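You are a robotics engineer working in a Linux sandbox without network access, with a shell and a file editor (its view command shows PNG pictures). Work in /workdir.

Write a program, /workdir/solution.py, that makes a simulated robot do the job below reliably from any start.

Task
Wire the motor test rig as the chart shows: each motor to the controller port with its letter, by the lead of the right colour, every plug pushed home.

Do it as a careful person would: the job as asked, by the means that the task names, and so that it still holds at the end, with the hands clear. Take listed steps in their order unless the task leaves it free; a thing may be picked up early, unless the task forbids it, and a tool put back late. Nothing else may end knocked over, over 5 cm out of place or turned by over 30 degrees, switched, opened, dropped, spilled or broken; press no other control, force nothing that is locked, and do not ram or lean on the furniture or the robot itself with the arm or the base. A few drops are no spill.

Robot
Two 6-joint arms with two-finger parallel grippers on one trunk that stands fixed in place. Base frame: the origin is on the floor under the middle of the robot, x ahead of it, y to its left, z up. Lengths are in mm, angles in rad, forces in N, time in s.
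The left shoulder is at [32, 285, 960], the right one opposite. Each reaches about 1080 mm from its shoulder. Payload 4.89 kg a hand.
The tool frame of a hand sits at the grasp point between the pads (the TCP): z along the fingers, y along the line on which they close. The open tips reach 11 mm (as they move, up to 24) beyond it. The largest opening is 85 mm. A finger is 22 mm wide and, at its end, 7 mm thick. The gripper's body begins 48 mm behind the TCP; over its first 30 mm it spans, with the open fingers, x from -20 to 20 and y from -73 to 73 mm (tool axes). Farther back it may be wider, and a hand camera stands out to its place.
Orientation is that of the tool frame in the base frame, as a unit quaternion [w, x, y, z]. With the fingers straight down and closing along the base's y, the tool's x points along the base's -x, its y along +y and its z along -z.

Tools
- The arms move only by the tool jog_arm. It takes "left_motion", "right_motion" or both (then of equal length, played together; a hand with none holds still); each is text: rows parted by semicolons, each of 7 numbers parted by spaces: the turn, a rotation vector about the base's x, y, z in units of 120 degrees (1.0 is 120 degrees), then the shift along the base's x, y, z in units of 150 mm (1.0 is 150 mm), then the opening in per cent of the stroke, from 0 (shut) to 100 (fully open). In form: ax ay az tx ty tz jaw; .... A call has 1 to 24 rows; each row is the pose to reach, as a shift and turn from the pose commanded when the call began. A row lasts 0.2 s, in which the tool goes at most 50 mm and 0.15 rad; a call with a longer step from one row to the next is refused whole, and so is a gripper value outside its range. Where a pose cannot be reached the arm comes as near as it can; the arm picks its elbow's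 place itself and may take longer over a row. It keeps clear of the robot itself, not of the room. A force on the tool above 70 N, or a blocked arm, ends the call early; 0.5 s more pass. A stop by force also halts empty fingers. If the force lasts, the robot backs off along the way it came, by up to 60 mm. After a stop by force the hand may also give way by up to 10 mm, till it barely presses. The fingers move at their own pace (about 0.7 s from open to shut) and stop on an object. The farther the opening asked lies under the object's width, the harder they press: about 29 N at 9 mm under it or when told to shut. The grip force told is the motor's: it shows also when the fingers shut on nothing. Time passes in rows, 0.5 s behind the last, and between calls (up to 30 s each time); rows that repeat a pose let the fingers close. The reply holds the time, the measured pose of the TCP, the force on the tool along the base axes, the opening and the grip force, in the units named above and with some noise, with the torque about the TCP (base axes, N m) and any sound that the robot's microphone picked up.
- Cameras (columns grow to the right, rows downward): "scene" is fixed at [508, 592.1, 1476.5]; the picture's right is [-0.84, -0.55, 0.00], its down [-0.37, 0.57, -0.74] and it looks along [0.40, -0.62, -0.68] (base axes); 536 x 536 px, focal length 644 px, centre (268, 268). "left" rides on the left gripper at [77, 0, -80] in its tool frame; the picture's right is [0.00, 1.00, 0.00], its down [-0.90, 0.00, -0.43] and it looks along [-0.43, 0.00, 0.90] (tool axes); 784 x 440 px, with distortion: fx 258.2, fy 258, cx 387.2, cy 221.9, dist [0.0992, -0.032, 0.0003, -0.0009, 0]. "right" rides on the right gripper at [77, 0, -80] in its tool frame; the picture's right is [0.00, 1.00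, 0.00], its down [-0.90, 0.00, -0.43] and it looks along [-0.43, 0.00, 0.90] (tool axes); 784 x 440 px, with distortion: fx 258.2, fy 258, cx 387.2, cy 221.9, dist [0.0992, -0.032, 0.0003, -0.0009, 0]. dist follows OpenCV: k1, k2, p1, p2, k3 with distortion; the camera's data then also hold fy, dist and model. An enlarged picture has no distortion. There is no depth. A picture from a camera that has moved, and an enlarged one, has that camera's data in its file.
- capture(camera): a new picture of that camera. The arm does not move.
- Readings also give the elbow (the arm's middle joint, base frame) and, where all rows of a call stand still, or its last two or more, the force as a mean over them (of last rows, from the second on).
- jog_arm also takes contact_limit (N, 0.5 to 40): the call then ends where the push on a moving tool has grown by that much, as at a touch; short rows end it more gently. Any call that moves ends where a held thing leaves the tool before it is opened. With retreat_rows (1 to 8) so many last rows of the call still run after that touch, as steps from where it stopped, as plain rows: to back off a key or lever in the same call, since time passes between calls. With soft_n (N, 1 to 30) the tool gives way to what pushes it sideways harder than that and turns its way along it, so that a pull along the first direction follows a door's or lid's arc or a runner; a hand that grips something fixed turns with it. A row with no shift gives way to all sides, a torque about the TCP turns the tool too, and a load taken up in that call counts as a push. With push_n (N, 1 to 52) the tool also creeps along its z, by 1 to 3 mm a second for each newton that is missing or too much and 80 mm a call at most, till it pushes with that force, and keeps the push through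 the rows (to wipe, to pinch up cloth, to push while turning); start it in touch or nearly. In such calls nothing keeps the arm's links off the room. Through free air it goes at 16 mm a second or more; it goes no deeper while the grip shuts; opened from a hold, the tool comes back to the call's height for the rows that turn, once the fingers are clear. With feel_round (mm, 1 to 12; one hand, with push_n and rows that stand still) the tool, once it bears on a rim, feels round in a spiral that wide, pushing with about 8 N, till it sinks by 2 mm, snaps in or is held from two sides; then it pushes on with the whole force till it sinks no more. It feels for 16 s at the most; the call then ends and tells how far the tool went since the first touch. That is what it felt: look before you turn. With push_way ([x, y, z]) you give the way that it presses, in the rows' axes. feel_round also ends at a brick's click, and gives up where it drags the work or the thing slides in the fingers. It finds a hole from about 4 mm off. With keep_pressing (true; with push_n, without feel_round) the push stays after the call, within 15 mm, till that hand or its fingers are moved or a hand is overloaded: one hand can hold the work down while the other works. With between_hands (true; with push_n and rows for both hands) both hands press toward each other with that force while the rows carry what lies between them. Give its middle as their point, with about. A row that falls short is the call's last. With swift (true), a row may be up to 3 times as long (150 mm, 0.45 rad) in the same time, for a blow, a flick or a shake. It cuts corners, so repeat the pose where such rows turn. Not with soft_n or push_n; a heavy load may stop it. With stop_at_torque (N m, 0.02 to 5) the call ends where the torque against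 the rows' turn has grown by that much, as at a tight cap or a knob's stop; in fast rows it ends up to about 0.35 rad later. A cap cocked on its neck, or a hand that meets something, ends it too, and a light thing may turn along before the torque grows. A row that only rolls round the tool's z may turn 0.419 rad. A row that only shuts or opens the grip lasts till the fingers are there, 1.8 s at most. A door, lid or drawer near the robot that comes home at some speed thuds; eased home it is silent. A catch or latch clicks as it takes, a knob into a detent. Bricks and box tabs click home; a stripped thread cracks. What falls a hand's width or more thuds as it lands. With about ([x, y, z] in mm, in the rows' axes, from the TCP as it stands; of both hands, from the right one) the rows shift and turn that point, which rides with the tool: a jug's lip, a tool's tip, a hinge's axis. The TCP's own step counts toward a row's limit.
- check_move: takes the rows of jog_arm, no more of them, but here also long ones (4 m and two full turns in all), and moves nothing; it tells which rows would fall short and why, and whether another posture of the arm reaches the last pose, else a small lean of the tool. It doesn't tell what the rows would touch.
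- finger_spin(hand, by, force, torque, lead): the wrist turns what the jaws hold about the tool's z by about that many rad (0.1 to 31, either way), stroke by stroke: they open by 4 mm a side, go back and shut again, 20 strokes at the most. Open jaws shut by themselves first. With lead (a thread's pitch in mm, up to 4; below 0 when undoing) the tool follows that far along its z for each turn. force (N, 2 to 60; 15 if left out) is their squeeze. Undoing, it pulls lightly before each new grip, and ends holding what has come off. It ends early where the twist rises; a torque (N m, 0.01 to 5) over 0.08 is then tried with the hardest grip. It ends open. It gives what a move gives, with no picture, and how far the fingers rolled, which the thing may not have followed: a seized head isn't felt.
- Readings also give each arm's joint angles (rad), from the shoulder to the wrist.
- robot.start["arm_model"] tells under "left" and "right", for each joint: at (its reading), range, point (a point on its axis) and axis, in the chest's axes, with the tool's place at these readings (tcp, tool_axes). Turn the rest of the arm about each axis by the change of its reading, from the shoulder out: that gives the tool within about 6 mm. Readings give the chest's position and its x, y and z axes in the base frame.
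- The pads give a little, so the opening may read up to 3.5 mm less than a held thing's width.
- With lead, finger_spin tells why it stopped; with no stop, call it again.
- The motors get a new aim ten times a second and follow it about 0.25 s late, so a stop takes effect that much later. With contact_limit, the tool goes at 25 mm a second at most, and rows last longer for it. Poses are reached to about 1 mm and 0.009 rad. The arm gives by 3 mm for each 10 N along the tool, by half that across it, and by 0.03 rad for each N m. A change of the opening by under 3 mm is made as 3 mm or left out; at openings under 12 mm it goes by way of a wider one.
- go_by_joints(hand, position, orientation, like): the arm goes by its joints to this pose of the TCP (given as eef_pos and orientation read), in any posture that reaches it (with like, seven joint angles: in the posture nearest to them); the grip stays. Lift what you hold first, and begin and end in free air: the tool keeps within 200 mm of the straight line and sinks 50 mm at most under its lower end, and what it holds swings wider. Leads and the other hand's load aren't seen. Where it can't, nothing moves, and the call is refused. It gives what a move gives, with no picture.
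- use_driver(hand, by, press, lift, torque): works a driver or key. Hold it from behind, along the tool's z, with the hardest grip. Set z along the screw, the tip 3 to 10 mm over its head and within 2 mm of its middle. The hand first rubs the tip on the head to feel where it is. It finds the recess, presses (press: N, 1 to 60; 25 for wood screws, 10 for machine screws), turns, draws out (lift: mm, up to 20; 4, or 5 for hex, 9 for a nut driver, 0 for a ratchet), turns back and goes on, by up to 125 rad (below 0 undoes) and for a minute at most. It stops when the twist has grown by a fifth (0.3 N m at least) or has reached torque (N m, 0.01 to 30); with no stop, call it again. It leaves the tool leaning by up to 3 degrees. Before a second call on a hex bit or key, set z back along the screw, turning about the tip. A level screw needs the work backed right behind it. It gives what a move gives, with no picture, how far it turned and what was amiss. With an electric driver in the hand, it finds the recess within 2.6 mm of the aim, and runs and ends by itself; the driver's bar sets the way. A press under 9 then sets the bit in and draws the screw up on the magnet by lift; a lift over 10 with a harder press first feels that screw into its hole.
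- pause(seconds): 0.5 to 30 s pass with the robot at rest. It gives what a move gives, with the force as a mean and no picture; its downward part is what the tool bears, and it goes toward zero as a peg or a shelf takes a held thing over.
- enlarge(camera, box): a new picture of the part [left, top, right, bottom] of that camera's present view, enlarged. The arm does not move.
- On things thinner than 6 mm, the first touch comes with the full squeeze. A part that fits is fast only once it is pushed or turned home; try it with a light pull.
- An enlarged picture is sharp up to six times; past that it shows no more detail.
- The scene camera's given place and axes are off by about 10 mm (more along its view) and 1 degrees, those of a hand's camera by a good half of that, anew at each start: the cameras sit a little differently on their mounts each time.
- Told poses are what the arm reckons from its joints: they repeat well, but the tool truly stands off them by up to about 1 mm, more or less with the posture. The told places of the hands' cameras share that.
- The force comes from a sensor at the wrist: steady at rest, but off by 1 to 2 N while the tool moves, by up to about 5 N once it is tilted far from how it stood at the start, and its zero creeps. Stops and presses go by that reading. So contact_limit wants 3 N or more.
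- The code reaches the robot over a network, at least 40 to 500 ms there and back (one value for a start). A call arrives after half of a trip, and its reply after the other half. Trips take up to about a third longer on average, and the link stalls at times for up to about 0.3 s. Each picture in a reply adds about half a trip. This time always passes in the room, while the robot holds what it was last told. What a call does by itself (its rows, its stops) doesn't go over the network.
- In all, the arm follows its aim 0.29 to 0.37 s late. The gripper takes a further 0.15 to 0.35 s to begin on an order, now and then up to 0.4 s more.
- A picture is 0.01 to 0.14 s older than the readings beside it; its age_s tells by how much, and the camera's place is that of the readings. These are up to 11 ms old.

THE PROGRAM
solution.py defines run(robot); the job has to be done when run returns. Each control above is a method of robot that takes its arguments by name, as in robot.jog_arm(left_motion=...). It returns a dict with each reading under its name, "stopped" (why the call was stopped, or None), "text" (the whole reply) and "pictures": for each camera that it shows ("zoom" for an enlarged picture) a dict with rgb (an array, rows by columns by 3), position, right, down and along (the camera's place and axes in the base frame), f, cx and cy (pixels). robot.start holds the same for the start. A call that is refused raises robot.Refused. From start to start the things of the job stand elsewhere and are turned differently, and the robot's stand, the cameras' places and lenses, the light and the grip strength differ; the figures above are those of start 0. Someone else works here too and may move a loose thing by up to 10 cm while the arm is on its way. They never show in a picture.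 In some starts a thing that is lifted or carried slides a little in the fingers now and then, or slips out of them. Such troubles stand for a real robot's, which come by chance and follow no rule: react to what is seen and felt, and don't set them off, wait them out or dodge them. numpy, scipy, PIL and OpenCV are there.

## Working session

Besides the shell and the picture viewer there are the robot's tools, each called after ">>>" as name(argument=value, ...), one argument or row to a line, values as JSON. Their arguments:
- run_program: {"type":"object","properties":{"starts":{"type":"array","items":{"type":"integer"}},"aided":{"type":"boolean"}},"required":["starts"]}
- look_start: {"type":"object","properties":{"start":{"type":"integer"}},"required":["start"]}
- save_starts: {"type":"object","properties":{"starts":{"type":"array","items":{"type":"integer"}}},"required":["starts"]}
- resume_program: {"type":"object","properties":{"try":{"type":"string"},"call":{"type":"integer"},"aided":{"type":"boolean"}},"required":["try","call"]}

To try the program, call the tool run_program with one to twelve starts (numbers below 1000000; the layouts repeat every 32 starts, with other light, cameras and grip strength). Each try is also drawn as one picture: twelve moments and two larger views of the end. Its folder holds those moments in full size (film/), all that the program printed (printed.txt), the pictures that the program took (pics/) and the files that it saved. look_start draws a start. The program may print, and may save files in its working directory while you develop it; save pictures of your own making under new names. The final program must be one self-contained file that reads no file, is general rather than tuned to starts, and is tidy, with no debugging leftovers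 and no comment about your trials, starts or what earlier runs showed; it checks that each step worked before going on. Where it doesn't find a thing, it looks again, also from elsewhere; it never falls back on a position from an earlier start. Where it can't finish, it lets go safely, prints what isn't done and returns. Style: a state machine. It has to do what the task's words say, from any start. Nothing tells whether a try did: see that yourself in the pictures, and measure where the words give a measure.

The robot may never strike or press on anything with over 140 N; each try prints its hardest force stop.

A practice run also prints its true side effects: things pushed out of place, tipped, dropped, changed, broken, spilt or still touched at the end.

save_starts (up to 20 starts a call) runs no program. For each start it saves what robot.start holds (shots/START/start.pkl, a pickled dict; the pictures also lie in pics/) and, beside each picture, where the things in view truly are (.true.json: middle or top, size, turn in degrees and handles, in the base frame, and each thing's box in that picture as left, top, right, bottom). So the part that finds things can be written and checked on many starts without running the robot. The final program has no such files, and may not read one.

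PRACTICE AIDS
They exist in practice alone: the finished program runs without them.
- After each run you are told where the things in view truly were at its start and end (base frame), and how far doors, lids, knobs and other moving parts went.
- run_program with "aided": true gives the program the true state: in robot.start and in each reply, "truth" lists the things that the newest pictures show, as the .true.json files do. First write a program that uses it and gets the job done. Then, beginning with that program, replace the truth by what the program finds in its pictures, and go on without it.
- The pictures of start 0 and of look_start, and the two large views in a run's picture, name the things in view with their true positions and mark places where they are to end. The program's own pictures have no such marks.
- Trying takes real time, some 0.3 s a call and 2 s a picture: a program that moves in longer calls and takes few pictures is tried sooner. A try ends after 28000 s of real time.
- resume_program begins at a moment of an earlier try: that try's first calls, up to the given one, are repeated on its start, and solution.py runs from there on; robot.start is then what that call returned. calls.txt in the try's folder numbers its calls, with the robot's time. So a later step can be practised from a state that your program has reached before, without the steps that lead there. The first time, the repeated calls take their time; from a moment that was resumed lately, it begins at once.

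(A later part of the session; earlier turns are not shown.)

```bash
cd /workdir && wc -l src/*.py && cat src/a_core.py
```

```text
   439 src/a_core.py
   144 src/b_rig.py
   115 src/c_chart.py
   157 src/d_leads.py
   121 src/dev.py
   111 src/e_room.py
   215 src/f_plug.py
   713 src/h_job.py
    15 src/main.py
    32 src/probe1.py
    19 src/probe10.py
     8 src/probe11.py
    18 src/probe12.py
     7 src/probe13.py
    10 src/probe14.py
    10 src/probe15.py
    11 src/probe16.py
    19 src/probe17.py
    32 src/probe2.py
     5 src/probe3.py
    34 src/probe4.py
    15 src/probe5.py
    15 src/probe6.py
    22 src/probe7.py
    23 src/probe8.py
    27 src/probe9.py
  2337 total
"""Wire the motor test rig as its chart shows.

The left hand reads the rig and the chart, and draws out any lead that the rig
stands on. Then, lead by lead: the right hand lifts the lead off the bench by its
cord, the left hand takes the plug that hangs from it, the right hand pinches
the nose of the other plug, the left hand pushes its plug into the motor, takes
the other one over and pushes it into the controller's port.
Lengths are in mm and angles in rad, in the robot's base frame.
"""
import collections
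import functools
import itertools
import math

import cv2
import numpy as np
from scipy import ndimage
from scipy.optimize import least_squares, linear_sum_assignment
from scipy.spatial import cKDTree
from scipy.spatial.transform import Rotation

X, Y, Z = np.eye(3)
DEG = math.pi / 180
HANDS = ("left", "right")
OTHER = {"left": "right", "right": "left"}


class Setback(Exception):
    """A step did not work; the state machine decides what comes next."""


# ---------------------------------------------------------------- geometry

def unit(v):
    v = np.asarray(v, float)
    return v / (np.linalg.norm(v) + 1e-12)


def norm(v):
    return float(np.linalg.norm(v))


def cross(a, b):
    return np.array([a[1] * b[2] - a[2] * b[1], a[2] * b[0] - a[0] * b[2], a[0] * b[1] - a[1] * b[0]])


def heading(angle):
    return np.array([math.cos(angle), math.sin(angle), 0.0])


def azimuth(v):
    return math.atan2(v[1], v[0])


def wrap(angle, period=2 * math.pi):
    return (angle + period / 2) % period - period / 2


def turn(rotvec):
    return cv2.Rodrigues(np.asarray(rotvec, float).reshape(3, 1))[0]


def turn_between(a, b):
    """Rotation vector that carries the axes a onto the axes b."""
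    return Rotation.from_matrix(b @ a.T).as_rotvec()


def axes(z, x):
    """Right-handed axes with this z, and their x as near to the given one as can be."""
    z = unit(z)
    x = unit(x - z * (z @ x))
    return np.column_stack([x, cross(z, x), z])


def leaning(toward, lean):
    """Tool axes: fingers down, swung toward an azimuth by lean, the camera trailing."""
    return turn(Z * toward) @ turn(-Y * lean) @ np.diag([-1.0, 1.0, -1.0])


class Pose:
    def __init__(self, p, R):
        self.p, self.R = np.asarray(p, float), np.asarray(R, float)

    def __matmul__(self, other):
        return Pose(self.p + self.R @ other.p, self.R @ other.R)

    def inverse(self):
        return Pose(-self.R.T @ self.p, self.R.T)

    def to_world(self, points):
        return np.asarray(points, float) @ self.R.T + self.p

    def to_local(self, points):
        return (np.asarray(points, float) - self.p) @ self.R

    def shifted(self, v):
        return Pose(self.p + v, self.R)

    def backed(self, distance):
        return self.shifted(-distance * self.R[:, 2])

    def turned(self, rotvec, about):
        Q = turn(rotvec)
        return Pose(about + Q @ (self.p - about), Q @ self.R)

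    def toward(self, other, share):
        return Pose(self.p + share * (other.p - self.p), turn(share * turn_between(self.R, other.R)) @ self.R)


def crossing(start, way, half):
    """How far from their starts lines enter and leave a box round the origin."""
    half = np.asarray(half)
    first, second = (-half - start) / (way + 1e-9), (half - start) / (way + 1e-9)
    return np.minimum(first, second).max(-1), np.maximum(first, second).min(-1)


# ---------------------------------------------------------------- the arms

SHOULDER = np.array([60.0, -420.0, 960.0])  # of the right arm; the left one is its mirror image
UPPER_ARM, FOREARM, ARM_OFFSET, WRIST, TOOL = 425.0, 392.0, 134.0, 100.0, 242.0
JOINT_LOW = np.array([-2.9, -1.6, 0.25, -1.05, 0.25, -2.98])
JOINT_HIGH = np.array([2.9, 1.9, 2.75, 4.65, 2.5, 2.98])
MIRROR = {"left": np.diag([1.0, -1.0, 1.0]), "right": np.eye(3)}
STROKE = 85.0
TIP = 23.7  # how far nearly shut fingers reach beyond the TCP
FINGER_BALLS = 20  # so many of hand_balls() belong to the fingers
CAMERA = Pose([77.0, 0.0, -80.0], axes([-0.43, 0, 0.90], Y))


def joints_for(hand, pose):
    """Joint angles for a tool pose in the arm's usual posture, or None if out of range."""
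    M = MIRROR[hand]
    R = M @ pose.R @ M
    w = M @ pose.p - TOOL * R[:, 2] - SHOULDER
    if math.hypot(w[0], w[1]) <= ARM_OFFSET:
        return None
    pan = azimuth(w) - math.asin(ARM_OFFSET / math.hypot(w[0], w[1]))
    ahead, aside = heading(pan), heading(pan + math.pi / 2)
    u = unit(cross(R[:, 2], aside))
    x, z = (w - WRIST * u) @ ahead, (w - WRIST * u)[2]
    bend = (x * x + z * z - UPPER_ARM ** 2 - FOREARM ** 2) / (2 * UPPER_ARM * FOREARM)
    if abs(bend) > 1:
        return None
    elbow = math.acos(bend)
    lift = math.atan2(x, z) - math.atan2(FOREARM * math.sin(elbow), UPPER_ARM + FOREARM * bend)
    pitch = wrap(lift + elbow - math.atan2(-u[2], u @ ahead) - 1.8) + 1.8
    q = np.array([pan, lift, elbow, pitch, math.acos(np.clip(R[:, 2] @ aside, -1, 1)),
                  math.atan2(u @ R[:, 1], -u @ R[:, 0])])
    return q if np.all(q > JOINT_LOW) and np.all(q < JOINT_HIGH) else None


def ease(hand, pose):
    """How far the joints stay from their limits at a tool pose; below zero if it is out of reach."""
    q = joints_for(hand, pose)
    return -1.0 if q is None else float(min((q - JOINT_LOW).min(), (JOINT_HIGH - q).min()))


def arm_at(hand, q):
    """The tool pose, and the elbow and the three wrist joints, at these joint angles."""
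    ahead, aside = heading(q[0]), heading(q[0] + math.pi / 2)
    elbow = SHOULDER + 7 * aside + UPPER_ARM * (math.sin(q[1]) * ahead + math.cos(q[1]) * Z)
    first = elbow + FOREARM * (math.sin(q[1] + q[2]) * ahead + math.cos(q[1] + q[2]) * Z)
    second = first + (ARM_OFFSET - 7) * aside
    u = math.cos(q[1] + q[2] - q[3]) * ahead - math.sin(q[1] + q[2] - q[3]) * Z
    along = math.cos(q[4]) * aside + math.sin(q[4]) * cross(aside, u)
    third = second + WRIST * u
    M = MIRROR[hand]
    R = axes(along, -u) @ turn(Z * q[5])
    return Pose(M @ (third + TOOL * along), M @ R @ M), np.array([elbow, first, second, third]) @ M


@functools.lru_cache(maxsize=64)
def hand_balls(gap):
    """Balls (x, y, z, radius; tool frame) that cover the gripper and its camera."""
    y, tip = gap / 2, TIP - 12.7 * (gap / STROKE) ** 2.5
    finger = [(x, y + 3.5, tip - d, 5) for x in (-6, 6) for d in (5, 13, 21)]
    finger += [(0, y + 10, tip - 30, 13), (0, y + 15, tip - 48, 17), (0, 0.75 * y + 24, -45, 21), (0, 42, -66, 25)]
    body = [(0, 0, -68, 27), (-40, 0, -96, 26), (82, 0, -92, 21), (55, 0, -108, 10)]
    body += [(0, 0, z, 42) for z in (-118, -160, -200)]
    return np.array(finger + [(x, -s, z, r) for x, s, z, r in finger] + body, float)


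def placed(pose, balls):
    return np.column_stack([pose.to_world(balls[:, :3]), balls[:, 3]])


def arm_balls(hand, pose, gap, q=None):
    """Balls (x, y, z, radius; base frame) that cover hand, wrist and forearm, or None if out of reach."""
    q = joints_for(hand, pose) if q is None else q
    if q is None:
        return None
    elbow, first, second, third = arm_at(hand, q)[1]
    links = [first + s * (elbow - first) for s in (0, 0.2, 0.4, 0.6)]
    links += [(first + second) / 2, second, (second + third) / 2, third, third + 0.2 * (third - pose.p)]
    return np.vstack([placed(pose, hand_balls(gap)), np.column_stack([links, np.full(len(links), 55.0)])])


def room_between(a, b):
    return float((np.linalg.norm(a[:, None, :3] - b[:, :3], axis=2) - a[:, 3:] - b[:, 3]).min())


def room_to_box(balls, frame, half):
    return float((np.linalg.norm(np.maximum(np.abs(frame.to_local(balls[:, :3])) - half, 0), axis=1)
                  - balls[:, 3]).min())


def route(hand, start, goal, q_start):
    """The way between two tool poses as a function of 0..1: straight if the joints allow it."""
    q_goal = joints_for(hand, goal)
    if q_goal is None:
        raise Setback(f"a pose is out of the {hand} arm's reach")
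    steps = [q_start] + [joints_for(hand, start.toward(goal, s)) for s in np.linspace(0, 1, 17)[1:]]
    short = norm(goal.p - start.p) < 40 and norm(turn_between(start.R, goal.R)) < 0.2
    if short or all(q is not None for q in steps) and np.abs(np.diff(steps, axis=0)).max() < 0.5:
        return lambda s: start.toward(goal, s)

    def by_joints(s):
        pose = arm_at(hand, q_start + s * (q_goal - q_start))[0]
        straight = Pose(start.p + s * (goal.p - start.p), pose.R)
        return straight if on_line else pose

    swept = [Pose(start.p + s * (goal.p - start.p), arm_at(hand, q_start + s * (q_goal - q_start))[0].R)
             for s in np.linspace(0, 1, 25)[1:]]
    steps = [q_start] + [joints_for(hand, pose) for pose in swept]
    on_line = all(q is not None for q in steps) and np.abs(np.diff(steps, axis=0)).max() < 0.5
    return by_joints


# ---------------------------------------------------------------- pictures

RING = np.array([heading(a) for a in np.arange(12) * math.pi / 6])
WHITE = 200.0  # pictures are balanced so that lit white plastic reads this


class View:
    """An undistorted picture, with the pose of the camera that took it."""

    def __init__(self, picture, offset, mount, white):
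        self.rgb = (picture["rgb"] * (WHITE / white)).astype(np.float32)
        self.told = Pose(picture["position"] - offset, axes(picture["along"], np.asarray(picture["right"])))
        self.f = float(picture["f"])
        self.centre = np.array([picture["cx"], picture["cy"]]) - 0.5
        self.pose = self.told @ mount
        self.clear = np.ones(self.rgb.shape[:2], np.float32)

    def project(self, points):
        v = self.pose.to_local(points)
        return v[..., :2] / np.maximum(v[..., 2:], 1.0) * self.f + self.centre

    def rays(self, pixels):
        flat = (np.asarray(pixels, float) - self.centre) / self.f
        return np.concatenate([flat, np.ones(flat.shape[:-1] + (1,))], -1) @ self.pose.R.T

    def on_level(self, pixels, z):
        rays = self.rays(pixels)
        return self.pose.p + rays * (z - self.pose.p[2]) / np.minimum(rays[..., 2:], -1e-3)

    def hide(self, balls):
        """Rule out the parts of the picture that these balls cover."""
        for *centre, radius in balls:
            v = self.pose.to_local(centre)
            if v[2] > radius + 5:
                rim = centre + (radius + 2.5) * RING @ axes(centre - self.pose.p, self.pose.R[:, 0]).T
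                cv2.fillConvexPoly(self.clear, np.clip(self.project(rim), -9999, 9999).astype(np.int32), 0)

    def shows(self, points):
        uv = self.project(points)
        return np.all((uv >= 1) & (uv <= np.array(self.clear.shape[::-1]) - 2), -1) & (sample(self.clear, uv) > 0.5)

    def scale(self, point):
        """Pixels per mm at a point."""
        return self.f / max(self.pose.to_local(point)[2], 1.0)

    def sample(self, points, image=None):
        return sample(self.rgb if image is None else image, self.project(points))


def sample(image, pixels):
    """Bilinear look-up at any array of pixel positions."""
    flat = np.asarray(pixels, np.float32).reshape(-1, 2)
    padded = np.pad(flat, ((0, 512 - len(flat) % 512), (0, 0))).reshape(-1, 512, 2)
    out = cv2.remap(image, padded, None, cv2.INTER_LINEAR, borderMode=cv2.BORDER_REPLICATE)
    return out.reshape((-1,) + image.shape[2:])[:len(flat)].reshape(np.shape(pixels)[:-1] + image.shape[2:])


def sheet(centre, right, down, width, height, step):
    """A grid of points on a flat rectangle, as rows by columns."""
    u, v = np.meshgrid(np.arange(-width / 2, width / 2, step), np.arange(-height / 2, height / 2, step))
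    return centre + u[..., None] * right + v[..., None] * down


def blur(image, sigma):
    return cv2.GaussianBlur(image, (0, 0), sigma)


def disc(radius):
    size = 2 * max(1, int(round(radius))) + 1
    return cv2.getStructuringElement(cv2.MORPH_ELLIPSE, (size, size))


# ---------------------------------------------------------------- the robot

class Hands:
    """Moves the arms to absolute poses and takes pictures with the hand cameras."""

    def __init__(self, robot):
        self.robot = robot
        self.reply = robot.start
        self.lens = {h: robot.start["pictures"][h] for h in HANDS}
        self.mount = {h: Pose(np.zeros(3), np.eye(3)) for h in HANDS}
        self.white = {h: np.full(3, WHITE) for h in HANDS}
        self.offsets = {h: [self.lens[h]["position"] - (self.measured(h) @ CAMERA).p] for h in HANDS}
        self.aim = {h: self.measured(h) for h in HANDS}
        self.opening = {h: min(STROKE, self.gap(h)) for h in HANDS}

    def measured(self, hand):
        w, x, y, z = self.reply[hand + "_orientation"]
        return Pose(self.reply[hand + "_eef_pos"], Rotation.from_quat([x, y, z, w]).as_matrix())

    def gap(self, hand):
        return self.reply[hand + "_finger_gap"]

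    def holds(self, hand):
        return self.opening[hand] == 0 and self.gap(hand) > 0.2

    def heard(self, sound):
        return any(sound in line for line in self.reply["text"].splitlines() if line.startswith("heard"))

    def force(self, hand):
        return np.array(self.reply[hand + "_ft_force"])

    def joints(self, hand):
        return np.array(self.reply[hand + "_joint angles"])[[0, 1, 3, 4, 5, 6]]

    def play(self, paths, **options):
        """One jog_arm call through lists of poses. Returns why it stopped early, or None."""
        for hand, path in paths.items():
            aim = self.aim[hand]
            rows = [[*turn_between(aim.R, pose.R) / (120 * DEG), *(pose.p - aim.p) / 150,
                     100 * self.opening[hand] / STROKE] for pose in path]
            options[hand + "_motion"] = "; ".join(" ".join(f"{v:.5f}" for v in row) for row in rows)
        try:
            self.reply = self.robot.jog_arm(**options)
        except self.robot.Refused as refusal:
            raise Setback(f"a move was refused: {refusal}")
        for hand, path in paths.items():
            crept = self.reply["stopped"] or "push_n" in options
            self.aim[hand] = self.measured(hand) if crept else path[-1]
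        return self.reply["stopped"]

    def go(self, left=None, right=None, speed=220.0, rest=0):
        """Glide one or both hands to their goals; a way that is blocked is a setback."""
        goals = {h: g for h, g in zip(HANDS, (left, right)) if g is not None}
        ways = {h: route(h, self.aim[h], g, self.joints(h)) for h, g in goals.items()}
        shares = np.linspace(0, 1, 25)
        cost = np.zeros(24)
        for way in ways.values():
            poses = [way(s) for s in shares]
            cost = np.maximum(cost, [max(norm(b.p - a.p) / (0.2 * speed), norm(turn_between(a.R, b.R)) / 0.13)
                                     for a, b in zip(poses, poses[1:])])
        total = np.r_[0, np.cumsum(cost + 1e-6)]
        ramp = [0.5] if total[-1] > 1.5 else []
        pace = np.cumsum(ramp + [1.0] * max(1, math.ceil(total[-1] - len(ramp))) + ramp)
        rows = list(np.interp(pace / pace[-1] * total[-1], total, shares)) + [1.0] * rest
        for part in np.array_split(rows, math.ceil(len(rows) / 24)):
            stopped = self.play({h: [way(s) for s in part] for h, way in ways.items()})
            if stopped:
                raise Setback(f"a move ended early: {stopped}")
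        for hand, goal in goals.items():
            self.check_arrival(hand, goal, 6)

    def check_arrival(self, hand, goal, tolerance):
        off = norm(self.measured(hand).p - goal.p)
        if off > 2.5:
            self.take_bearings(hand)
        if off > tolerance:
            raise Setback(f"the {hand} arm did not get where it should")

    def take_bearings(self, hand):
        """An arm that bears no load stands where it was told to."""
        if norm(self.force(hand)) < 8:
            self.aim[hand] = self.measured(hand)

    def move(self, hand, goal, **options):
        self.go(**{hand: goal}, **options)

    def feel(self, hand, goal, limit=4.0):
        """Creep straight toward a goal. Returns whether something was touched on the way."""
        start = self.aim[hand]
        rows = min(24, max(1, math.ceil(norm(goal.p - start.p) / 5)))
        if self.play({hand: [start.toward(goal, (i + 1) / rows) for i in range(rows)]}, contact_limit=limit):
            return True
        self.check_arrival(hand, goal, 12)
        return False

    def settle(self, hand, goal):
        """Go to a pose close by and take out what the arm is off by."""
        self.move(hand, goal, speed=60.0, rest=2)
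        now = self.measured(hand)
        if norm(now.p - goal.p) > 0.35:
            self.move(hand, self.aim[hand].shifted(goal.p - now.p), rest=2)

    def jaws(self, hand, opening):
        self.opening[hand] = opening
        self.play({hand: [self.aim[hand]] * 3})
        return self.gap(hand)

    def wait(self, seconds):
        self.reply = self.robot.pause(seconds=seconds)
        for hand in HANDS:
            self.take_bearings(hand)

    def camera(self, hand):
        return self.measured(hand) @ CAMERA @ self.mount[hand]

    def look(self, hand, target, width):
        """An enlarged picture round a point, about width mm wide there."""
        lens = self.lens[hand]
        rows, columns = lens["rgb"].shape[:2]
        v = self.camera(hand).to_local(target)
        flat = v[:2] / max(v[2], 1.0)
        r2 = min(flat @ flat, 2.0)
        middle = flat * (1 + lens["dist"][0] * r2 + lens["dist"][1] * r2 * r2) * lens["f"] + [lens["cx"], lens["cy"]]
        half = np.clip(width / 2 * lens["f"] / max(v[2], 1.0), columns / 12, columns / 2) * np.array([1, rows / columns])
        middle = np.clip(middle, half, np.array([columns, rows]) - half)
        box = [int(round(c)) for c in (*(middle - half), *(middle + half))]
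        picture = self.robot.enlarge(camera=hand, box=box)["pictures"]["zoom"]
        # The told places of camera and tool differ by a steady bit; pictures are put in the tool's reckoning.
        self.offsets[hand].append(picture["position"] - (self.measured(hand) @ CAMERA).p)
        view = View(picture, np.median(self.offsets[hand], axis=0), self.mount[hand], self.white[hand])
        view.hide(placed(self.measured(hand), hand_balls(self.gap(hand))[:FINGER_BALLS]))
        return view


def viewpoint(target, toward, lean, distance, above=0.0):
    """A tool pose whose camera sees the target at this distance, that much above its picture's middle."""
    R = leaning(toward, lean)
    sight = R @ CAMERA.R @ turn(X * above) @ Z
    return Pose(target - distance * sight - R @ CAMERA.p, R)
```

```bash
cd /workdir && cat src/e_room.py src/b_rig.py
```

```text
# ---------------------------------------------------------------- keeping clear

class Room:
    """What the arms must keep clear of: the bench, the rig, the chart and each other."""

    def __init__(self, hands):
        self.hands, self.rig, self.chart = hands, None, None

    def boxes(self):
        rig = self.rig
        out = [(rig @ Pose(middle, np.eye(3)), half) for middle, half in RIG_BOXES]
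        out.append((Pose([rig.p[0] + 360, 0, rig.p[2] - 25], np.eye(3)), (500, 1500, 25)))
        if self.chart is None:
            out.append((Pose(rig.p + [350, -80, 170], np.eye(3)), (150, 260, 170)))
        else:
            out.append((self.chart @ CHART_SHEET[0], CHART_SHEET[1]))
            out.append((Pose(np.r_[self.chart.p[:2] + [60, 0], rig.p[2] + 40], np.eye(3)), (110, 212, 40)))
        return out

    def clearance(self, hand, pose, gap=None, other=None, first=0):
        """Least distance of an arm (from its first ball on) to the room and to the other arm's balls."""
        balls = arm_balls(hand, pose, self.hands.opening[hand] if gap is None else gap)
        if balls is None:
            return -100.0
        room = min(room_to_box(balls[first:], frame, half) for frame, half in self.boxes())
        return room if other is None else min(room, room_between(balls, other))

    def other_arm(self, hand):
        other = OTHER[hand]
        return arm_balls(other, self.hands.aim[other], self.hands.opening[other], self.hands.joints(other))

    def way_clearance(self, hand, stops, extra):
        other, least = np.vstack([self.other_arm(hand), extra]), np.inf
        q = self.hands.joints(hand)
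        for start, goal in zip(stops, stops[1:]):
            if joints_for(hand, goal) is None:
                return -100.0
            way = route(hand, start, goal, q)
            q = joints_for(hand, goal)
            least = min([least] + [self.clearance(hand, way(s), other=other) for s in np.linspace(0, 1, 11)[1:]])
        return least

    def travel(self, hand, goal, avoid=np.zeros((0, 4)), **options):
        """Move one hand to a goal, by a detour if the straight way comes too near to something."""
        start = self.hands.aim[hand]
        other = np.vstack([self.other_arm(hand), avoid])
        wanted = min(25.0, self.clearance(hand, goal, other=other) - 3,
                     max(self.clearance(hand, start, other=other) - 3, 2.0))
        middle = start.toward(goal, 0.5)
        outward = Y if hand == "left" else -Y
        detours = [[], [goal.backed(70)], [start.backed(70)], [start.backed(70), goal.backed(70)]]
        detours += [[middle.shifted(v)] for v in (100 * Z, -120 * X, 100 * Z - 120 * X, 150 * outward - 80 * X)]
        detours += [[start.shifted(v), goal.shifted(v)] for v in (100 * Z - 60 * X, -150 * X)]
        detours += [[start.backed(70), self.home(hand), goal.backed(70)], [self.home(hand)]]
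        best, most = None, 0.0
        for detour in detours:
            clear = self.way_clearance(hand, [start] + detour + [goal], avoid)
            if clear > most:
                best, most = detour, clear
            if best is not None and most >= wanted:
                break
        if best is None:
            raise Setback(f"the {hand} arm has no free way")
        for stop in best:
            self.hands.move(hand, stop, speed=options.get("speed", 220.0))
        self.hands.move(hand, goal, **options)

    def pair_clearance(self, left, right):
        """Least distance of both arms to the room and to each other at these two poses."""
        if min(ease("left", left), ease("right", right)) < 0.03:
            return -100.0
        balls = arm_balls("right", right, self.hands.opening["right"])
        return min(self.clearance("left", left, other=balls), self.clearance("right", right))

    def together(self, left, right, **options):
        """Move both hands at once, over a raised middle if the straight ways come too near to something."""
        hands = self.hands
        start = (hands.aim["left"], hands.aim["right"])
        wanted = min(15.0, self.pair_clearance(left, right) - 3, max(self.pair_clearance(*start) - 3, 2.0))
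        middle = [a.toward(b, 0.5) for a, b in zip(start, (left, right))]
        best, most = None, 0.0
        for shifts in ([], [(-60 * X, -60 * X)], [(50 * Z - 50 * X,) * 2], [(-40 * X, -40 * X - 50 * Y)], [(-130 * X,) * 2]):
            stops = [start] + [[p.shifted(v) for p, v in zip(middle, pair)] for pair in shifts] + [(left, right)]
            clear = min(self.pair_clearance(a[0].toward(b[0], s), a[1].toward(b[1], s))
                        for a, b in zip(stops, stops[1:]) for s in np.linspace(0, 1, 9)[1:])
            if clear > most:
                best, most = stops[1:], clear
            if best is not None and most >= wanted:
                break
        if best is None:
            raise Setback("the two arms have no free way")
        for stop in best:
            hands.go(*stop, **options)

    def home(self, hand):
        if hand == "left":
            return Pose([self.rig.p[0] - 200, 400, self.rig.p[2] + 290], leaning(0, 20 * DEG))
        return Pose([self.rig.p[0] - 200, -300, self.rig.p[2] + 290], leaning(0.2, 20 * DEG))

    def look_from(self, hand, target, toward, lean, distance, width, above=12 * DEG, avoid=np.zeros((0, 4))):
        """A picture of a target from the free viewpoint that is most like the one asked for."""
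        other = np.vstack([self.other_arm(hand), avoid])
        changes = itertools.product((0, 8, -8, 16, -16, 24, 34), (0, 12, -12, 25, -25, 40, -40), (0, 30, 70, 130))
        for tilt, swing, back in sorted(changes, key=lambda c: abs(c[0]) + abs(c[1]) + 0.3 * c[2]):
            pose = viewpoint(target, toward + swing * DEG, lean + tilt * DEG, distance + back, above)
            if ease(hand, pose) > 0.06 and self.clearance(hand, pose, other=other) > 25:
                self.travel(hand, pose, avoid, rest=2)
                return self.hands.look(hand, target, width)
        raise Setback(f"the {hand} camera has no free viewpoint")


# ---------------------------------------------------------------- the rig

BENCH_HEIGHT = 750.0  # first guess; the rig's sockets give the measured one
PORT_PITCH, MOTOR_PITCH, ROW_GAP = 36.0, 57.0, 60.0
PORT_HEIGHT, MOTOR_HEIGHT = 44.0, 68.0
# Socket mouths, ports first, from left to right. Rig frame: on the bench under the middle port, x to the motors.
SOCKETS = np.array([(0, PORT_PITCH * k, PORT_HEIGHT) for k in (2, 1, 0, -1, -2)]
                   + [(ROW_GAP, MOTOR_PITCH * k, MOTOR_HEIGHT) for k in (2, 1, 0, -1, -2)])
MOTOR_GRIP, MOTOR_DEPTH = (69.5, 0, 61), 43.0  # the TCP's place for lifting the rig, and the width there
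RIG_CORNERS = np.array([(x, y, z) for x, z in ((-41, 0), (-41, 12), (45, 70), (100, 66), (112, 42), (112, 0))
                        for y in (-147, 147)])
# Middles and half sizes of the board, the controller, its ports and the motors.
RIG_BOXES = [((35, 0, 5), (76, 146, 5)), ((-10, 0, 17), (25, 100, 17)), ((0, 0, 22), (10, 82, 22)),
             ((72, 0, 31), (26, 138, 31)), ((60, 0, 34), (10, 124, 34))]


def find_slots(view):
    """Pixel middles of the dark, convex holes in bright patches."""
    grey = blur(view.rgb.min(2), 0.7)
    reach = int(view.f / 25) | 1
    bright = (grey > 0.58 * cv2.dilate(grey, np.ones((reach, reach), np.uint8))) & (grey > 40)
    contours, tree = cv2.findContours(bright.astype(np.uint8), cv2.RETR_CCOMP, cv2.CHAIN_APPROX_NONE)
    middles = []
    for contour, links in zip(contours, tree[0] if contours else ()):
        m = cv2.moments(contour)
        size = m["m00"] / view.f ** 2
        if links[3] >= 0 and 1e-4 < size < 8e-3 and m["m00"] > 0.88 * cv2.contourArea(cv2.convexHull(contour)):
            middles.append((m["m10"] / m["m00"], m["m01"] / m["m00"]))
    return np.array(middles).reshape(-1, 2)


def match_slots(view, slots, rig, tolerance):
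    """The sockets that have a slot within tolerance (mm) of where they should show, and those slots."""
    if not len(slots):
        return np.zeros(0, int), slots
    sockets = rig.to_world(SOCKETS)
    apart = np.linalg.norm(view.project(sockets)[:, None] - slots, axis=2) / view.scale(sockets.mean(0))
    seen = np.flatnonzero(apart.min(1) < tolerance)
    return seen, slots[apart.argmin(1)[seen]]


def pair_slots(view, rig):
    """Like match_slots, for a camera or a rig that may be off by some 30 mm."""
    slots = find_slots(view)
    expected = view.project(rig.to_world(SOCKETS))
    scale = view.scale(rig.to_world(SOCKETS.mean(0)))
    shifts = sorted((s - e for s in slots for e in expected if norm(s - e) < 34 * scale), key=norm) or [np.zeros(2)]
    shift = max(shifts, key=lambda d: len(match_slots(view, slots - d, rig, 7)[0]))
    seen, pixels = match_slots(view, slots - shift, rig, 7)
    if len(seen) < 5 or seen.min() > 4 or seen.max() < 5:
        return seen[:0], pixels[:0]
    warp = cv2.estimateAffine2D(pixels + shift, expected[seen], ransacReprojThreshold=2.5 * scale)[0]
    if warp is None:
        return seen[:0], pixels[:0]
    seen, pixels = match_slots(view, slots @ warp[:, :2].T + warp[:, 2], rig, 3)
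    return seen, np.linalg.solve(warp[:, :2], (pixels - warp[:, 2]).T).T


def rig_frame(x):
    return Pose(x[:3], turn(Z * x[3]))


def spot_rig(view):
    """The rig's frame from one picture, or None."""
    slots = find_slots(view)
    best, most = None, 6
    for bench in BENCH_HEIGHT + np.array([0, -25, 25, -50, 50]):
        points = view.on_level(slots, bench + PORT_HEIGHT)
            for steps in (2, 3, 4):
                if abs(norm(a - b) / steps - PORT_PITCH) > 2.5:
                    continue
                for first in range(5 - steps):
                    middle = a + (b - a) * (2 - first) / steps
                    x = np.r_[middle[:2], bench, azimuth(a - b) - math.pi / 2]
                    count = len(match_slots(view, slots, rig_frame(x), 7)[0])
                    if count > most:
                        best, most = x, count
    if best is None:
        return None
    seen, pixels = match_slots(view, slots, rig_frame(best), 7)
    return rig_frame(least_squares(lambda x: (view.project(rig_frame(x).to_world(SOCKETS[seen])) - pixels).ravel(),
                                   best, loss="soft_l1").x)


def calibrate(views, rig):
    """Fit the rig's frame and how the cameras sit on their mounts to pictures (hand, view) of the slots."""
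    matches = [(hand, view, *pair_slots(view, rig)) for hand, view in views]
    matches = [m for m in matches if len(m[2]) >= 5]
    if sum(m[0] == "left" for m in matches) < 3 or sum(m[0] == "right" for m in matches) < 1:
        raise Setback("too few pictures show the rig's sockets")

    def mounts(x):
        return {h: Pose(m[:3], turn(m[3:] / 300)) for h, m in zip(HANDS, x[4:].reshape(2, 6))}

    def misfit(x):
        sockets, mount, out = rig_frame(x).to_world(SOCKETS), mounts(x), []
        for hand, view, seen, pixels in matches:
            view.pose = view.told @ mount[hand]
            out.append((view.project(sockets[seen]) - pixels).ravel() * (1.0 if hand == "left" else 0.3))
        return np.concatenate(out + [0.15 * x[4:]])

    fit = least_squares(misfit, np.r_[rig.p, azimuth(rig.R[:, 0]), np.zeros(12)], loss="soft_l1", x_scale="jac")
    if np.median(np.abs(misfit(fit.x))) > 1.2:
        raise Setback("the pictures of the rig do not agree")
    return rig_frame(fit.x), mounts(fit.x)


def socket_white(views, rig):
    """The colour in which these pictures show the white sockets."""
    rims = rig.to_world(SOCKETS[:, None] + [[0, 6, 0], [0, -6, 0]]).reshape(-1, 3)
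    return np.median(np.vstack([view.sample(rims[view.shows(rims)]) for view in views]), axis=0)


def track_rig(view, rig, empty):
    """The rig's frame, brought up to date by the slots of its empty sockets, and the sockets that were seen."""
    slots, empty = find_slots(view), np.array(empty)
    if not len(slots):
        return rig, []
    sockets, yaw = rig.to_world(SOCKETS[empty]), azimuth(rig.R[:, 0])
    found = np.array([view.on_level(slots, z) for z in sockets[:, 2]])

    def pairs(x):
        apart = np.linalg.norm(found - rig_frame(x).to_world(SOCKETS[empty])[:, None], axis=2)
        seen = np.flatnonzero(apart.min(1) < 4.5)
        return seen, found[seen, apart.argmin(1)[seen]]

    def merit(x):
        moved = norm(x[:3] - rig.p) + 100 * abs(x[3] - yaw)
        return len(pairs(x)[0]) - moved / 150 - 1.1 * (moved > 12)

    guesses = [np.r_[rig.p, yaw]]
    for k, spin in itertools.product(range(len(empty)), np.arange(-30, 31, 2) * DEG):
        origins = found[k] - turn(Z * (yaw + spin)) @ SOCKETS[empty[k]]
        guesses += [np.r_[origin, yaw + spin] for origin in origins if norm(origin - rig.p) < 140]
    best = max(guesses, key=merit)
    seen, points = pairs(best)
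    if not len(seen):
        return rig, []
    flat = least_squares(lambda v: np.r_[(rig_frame([*v[:2], rig.p[2], v[2]]).to_world(SOCKETS[empty[seen]]) - points).ravel(),
                                         20 * (v[2] - best[3])], best[[0, 1, 3]], loss="soft_l1", x_scale=[1, 1, 0.01]).x
    return rig_frame([*flat[:2], rig.p[2], flat[2]]), list(empty[seen])
```

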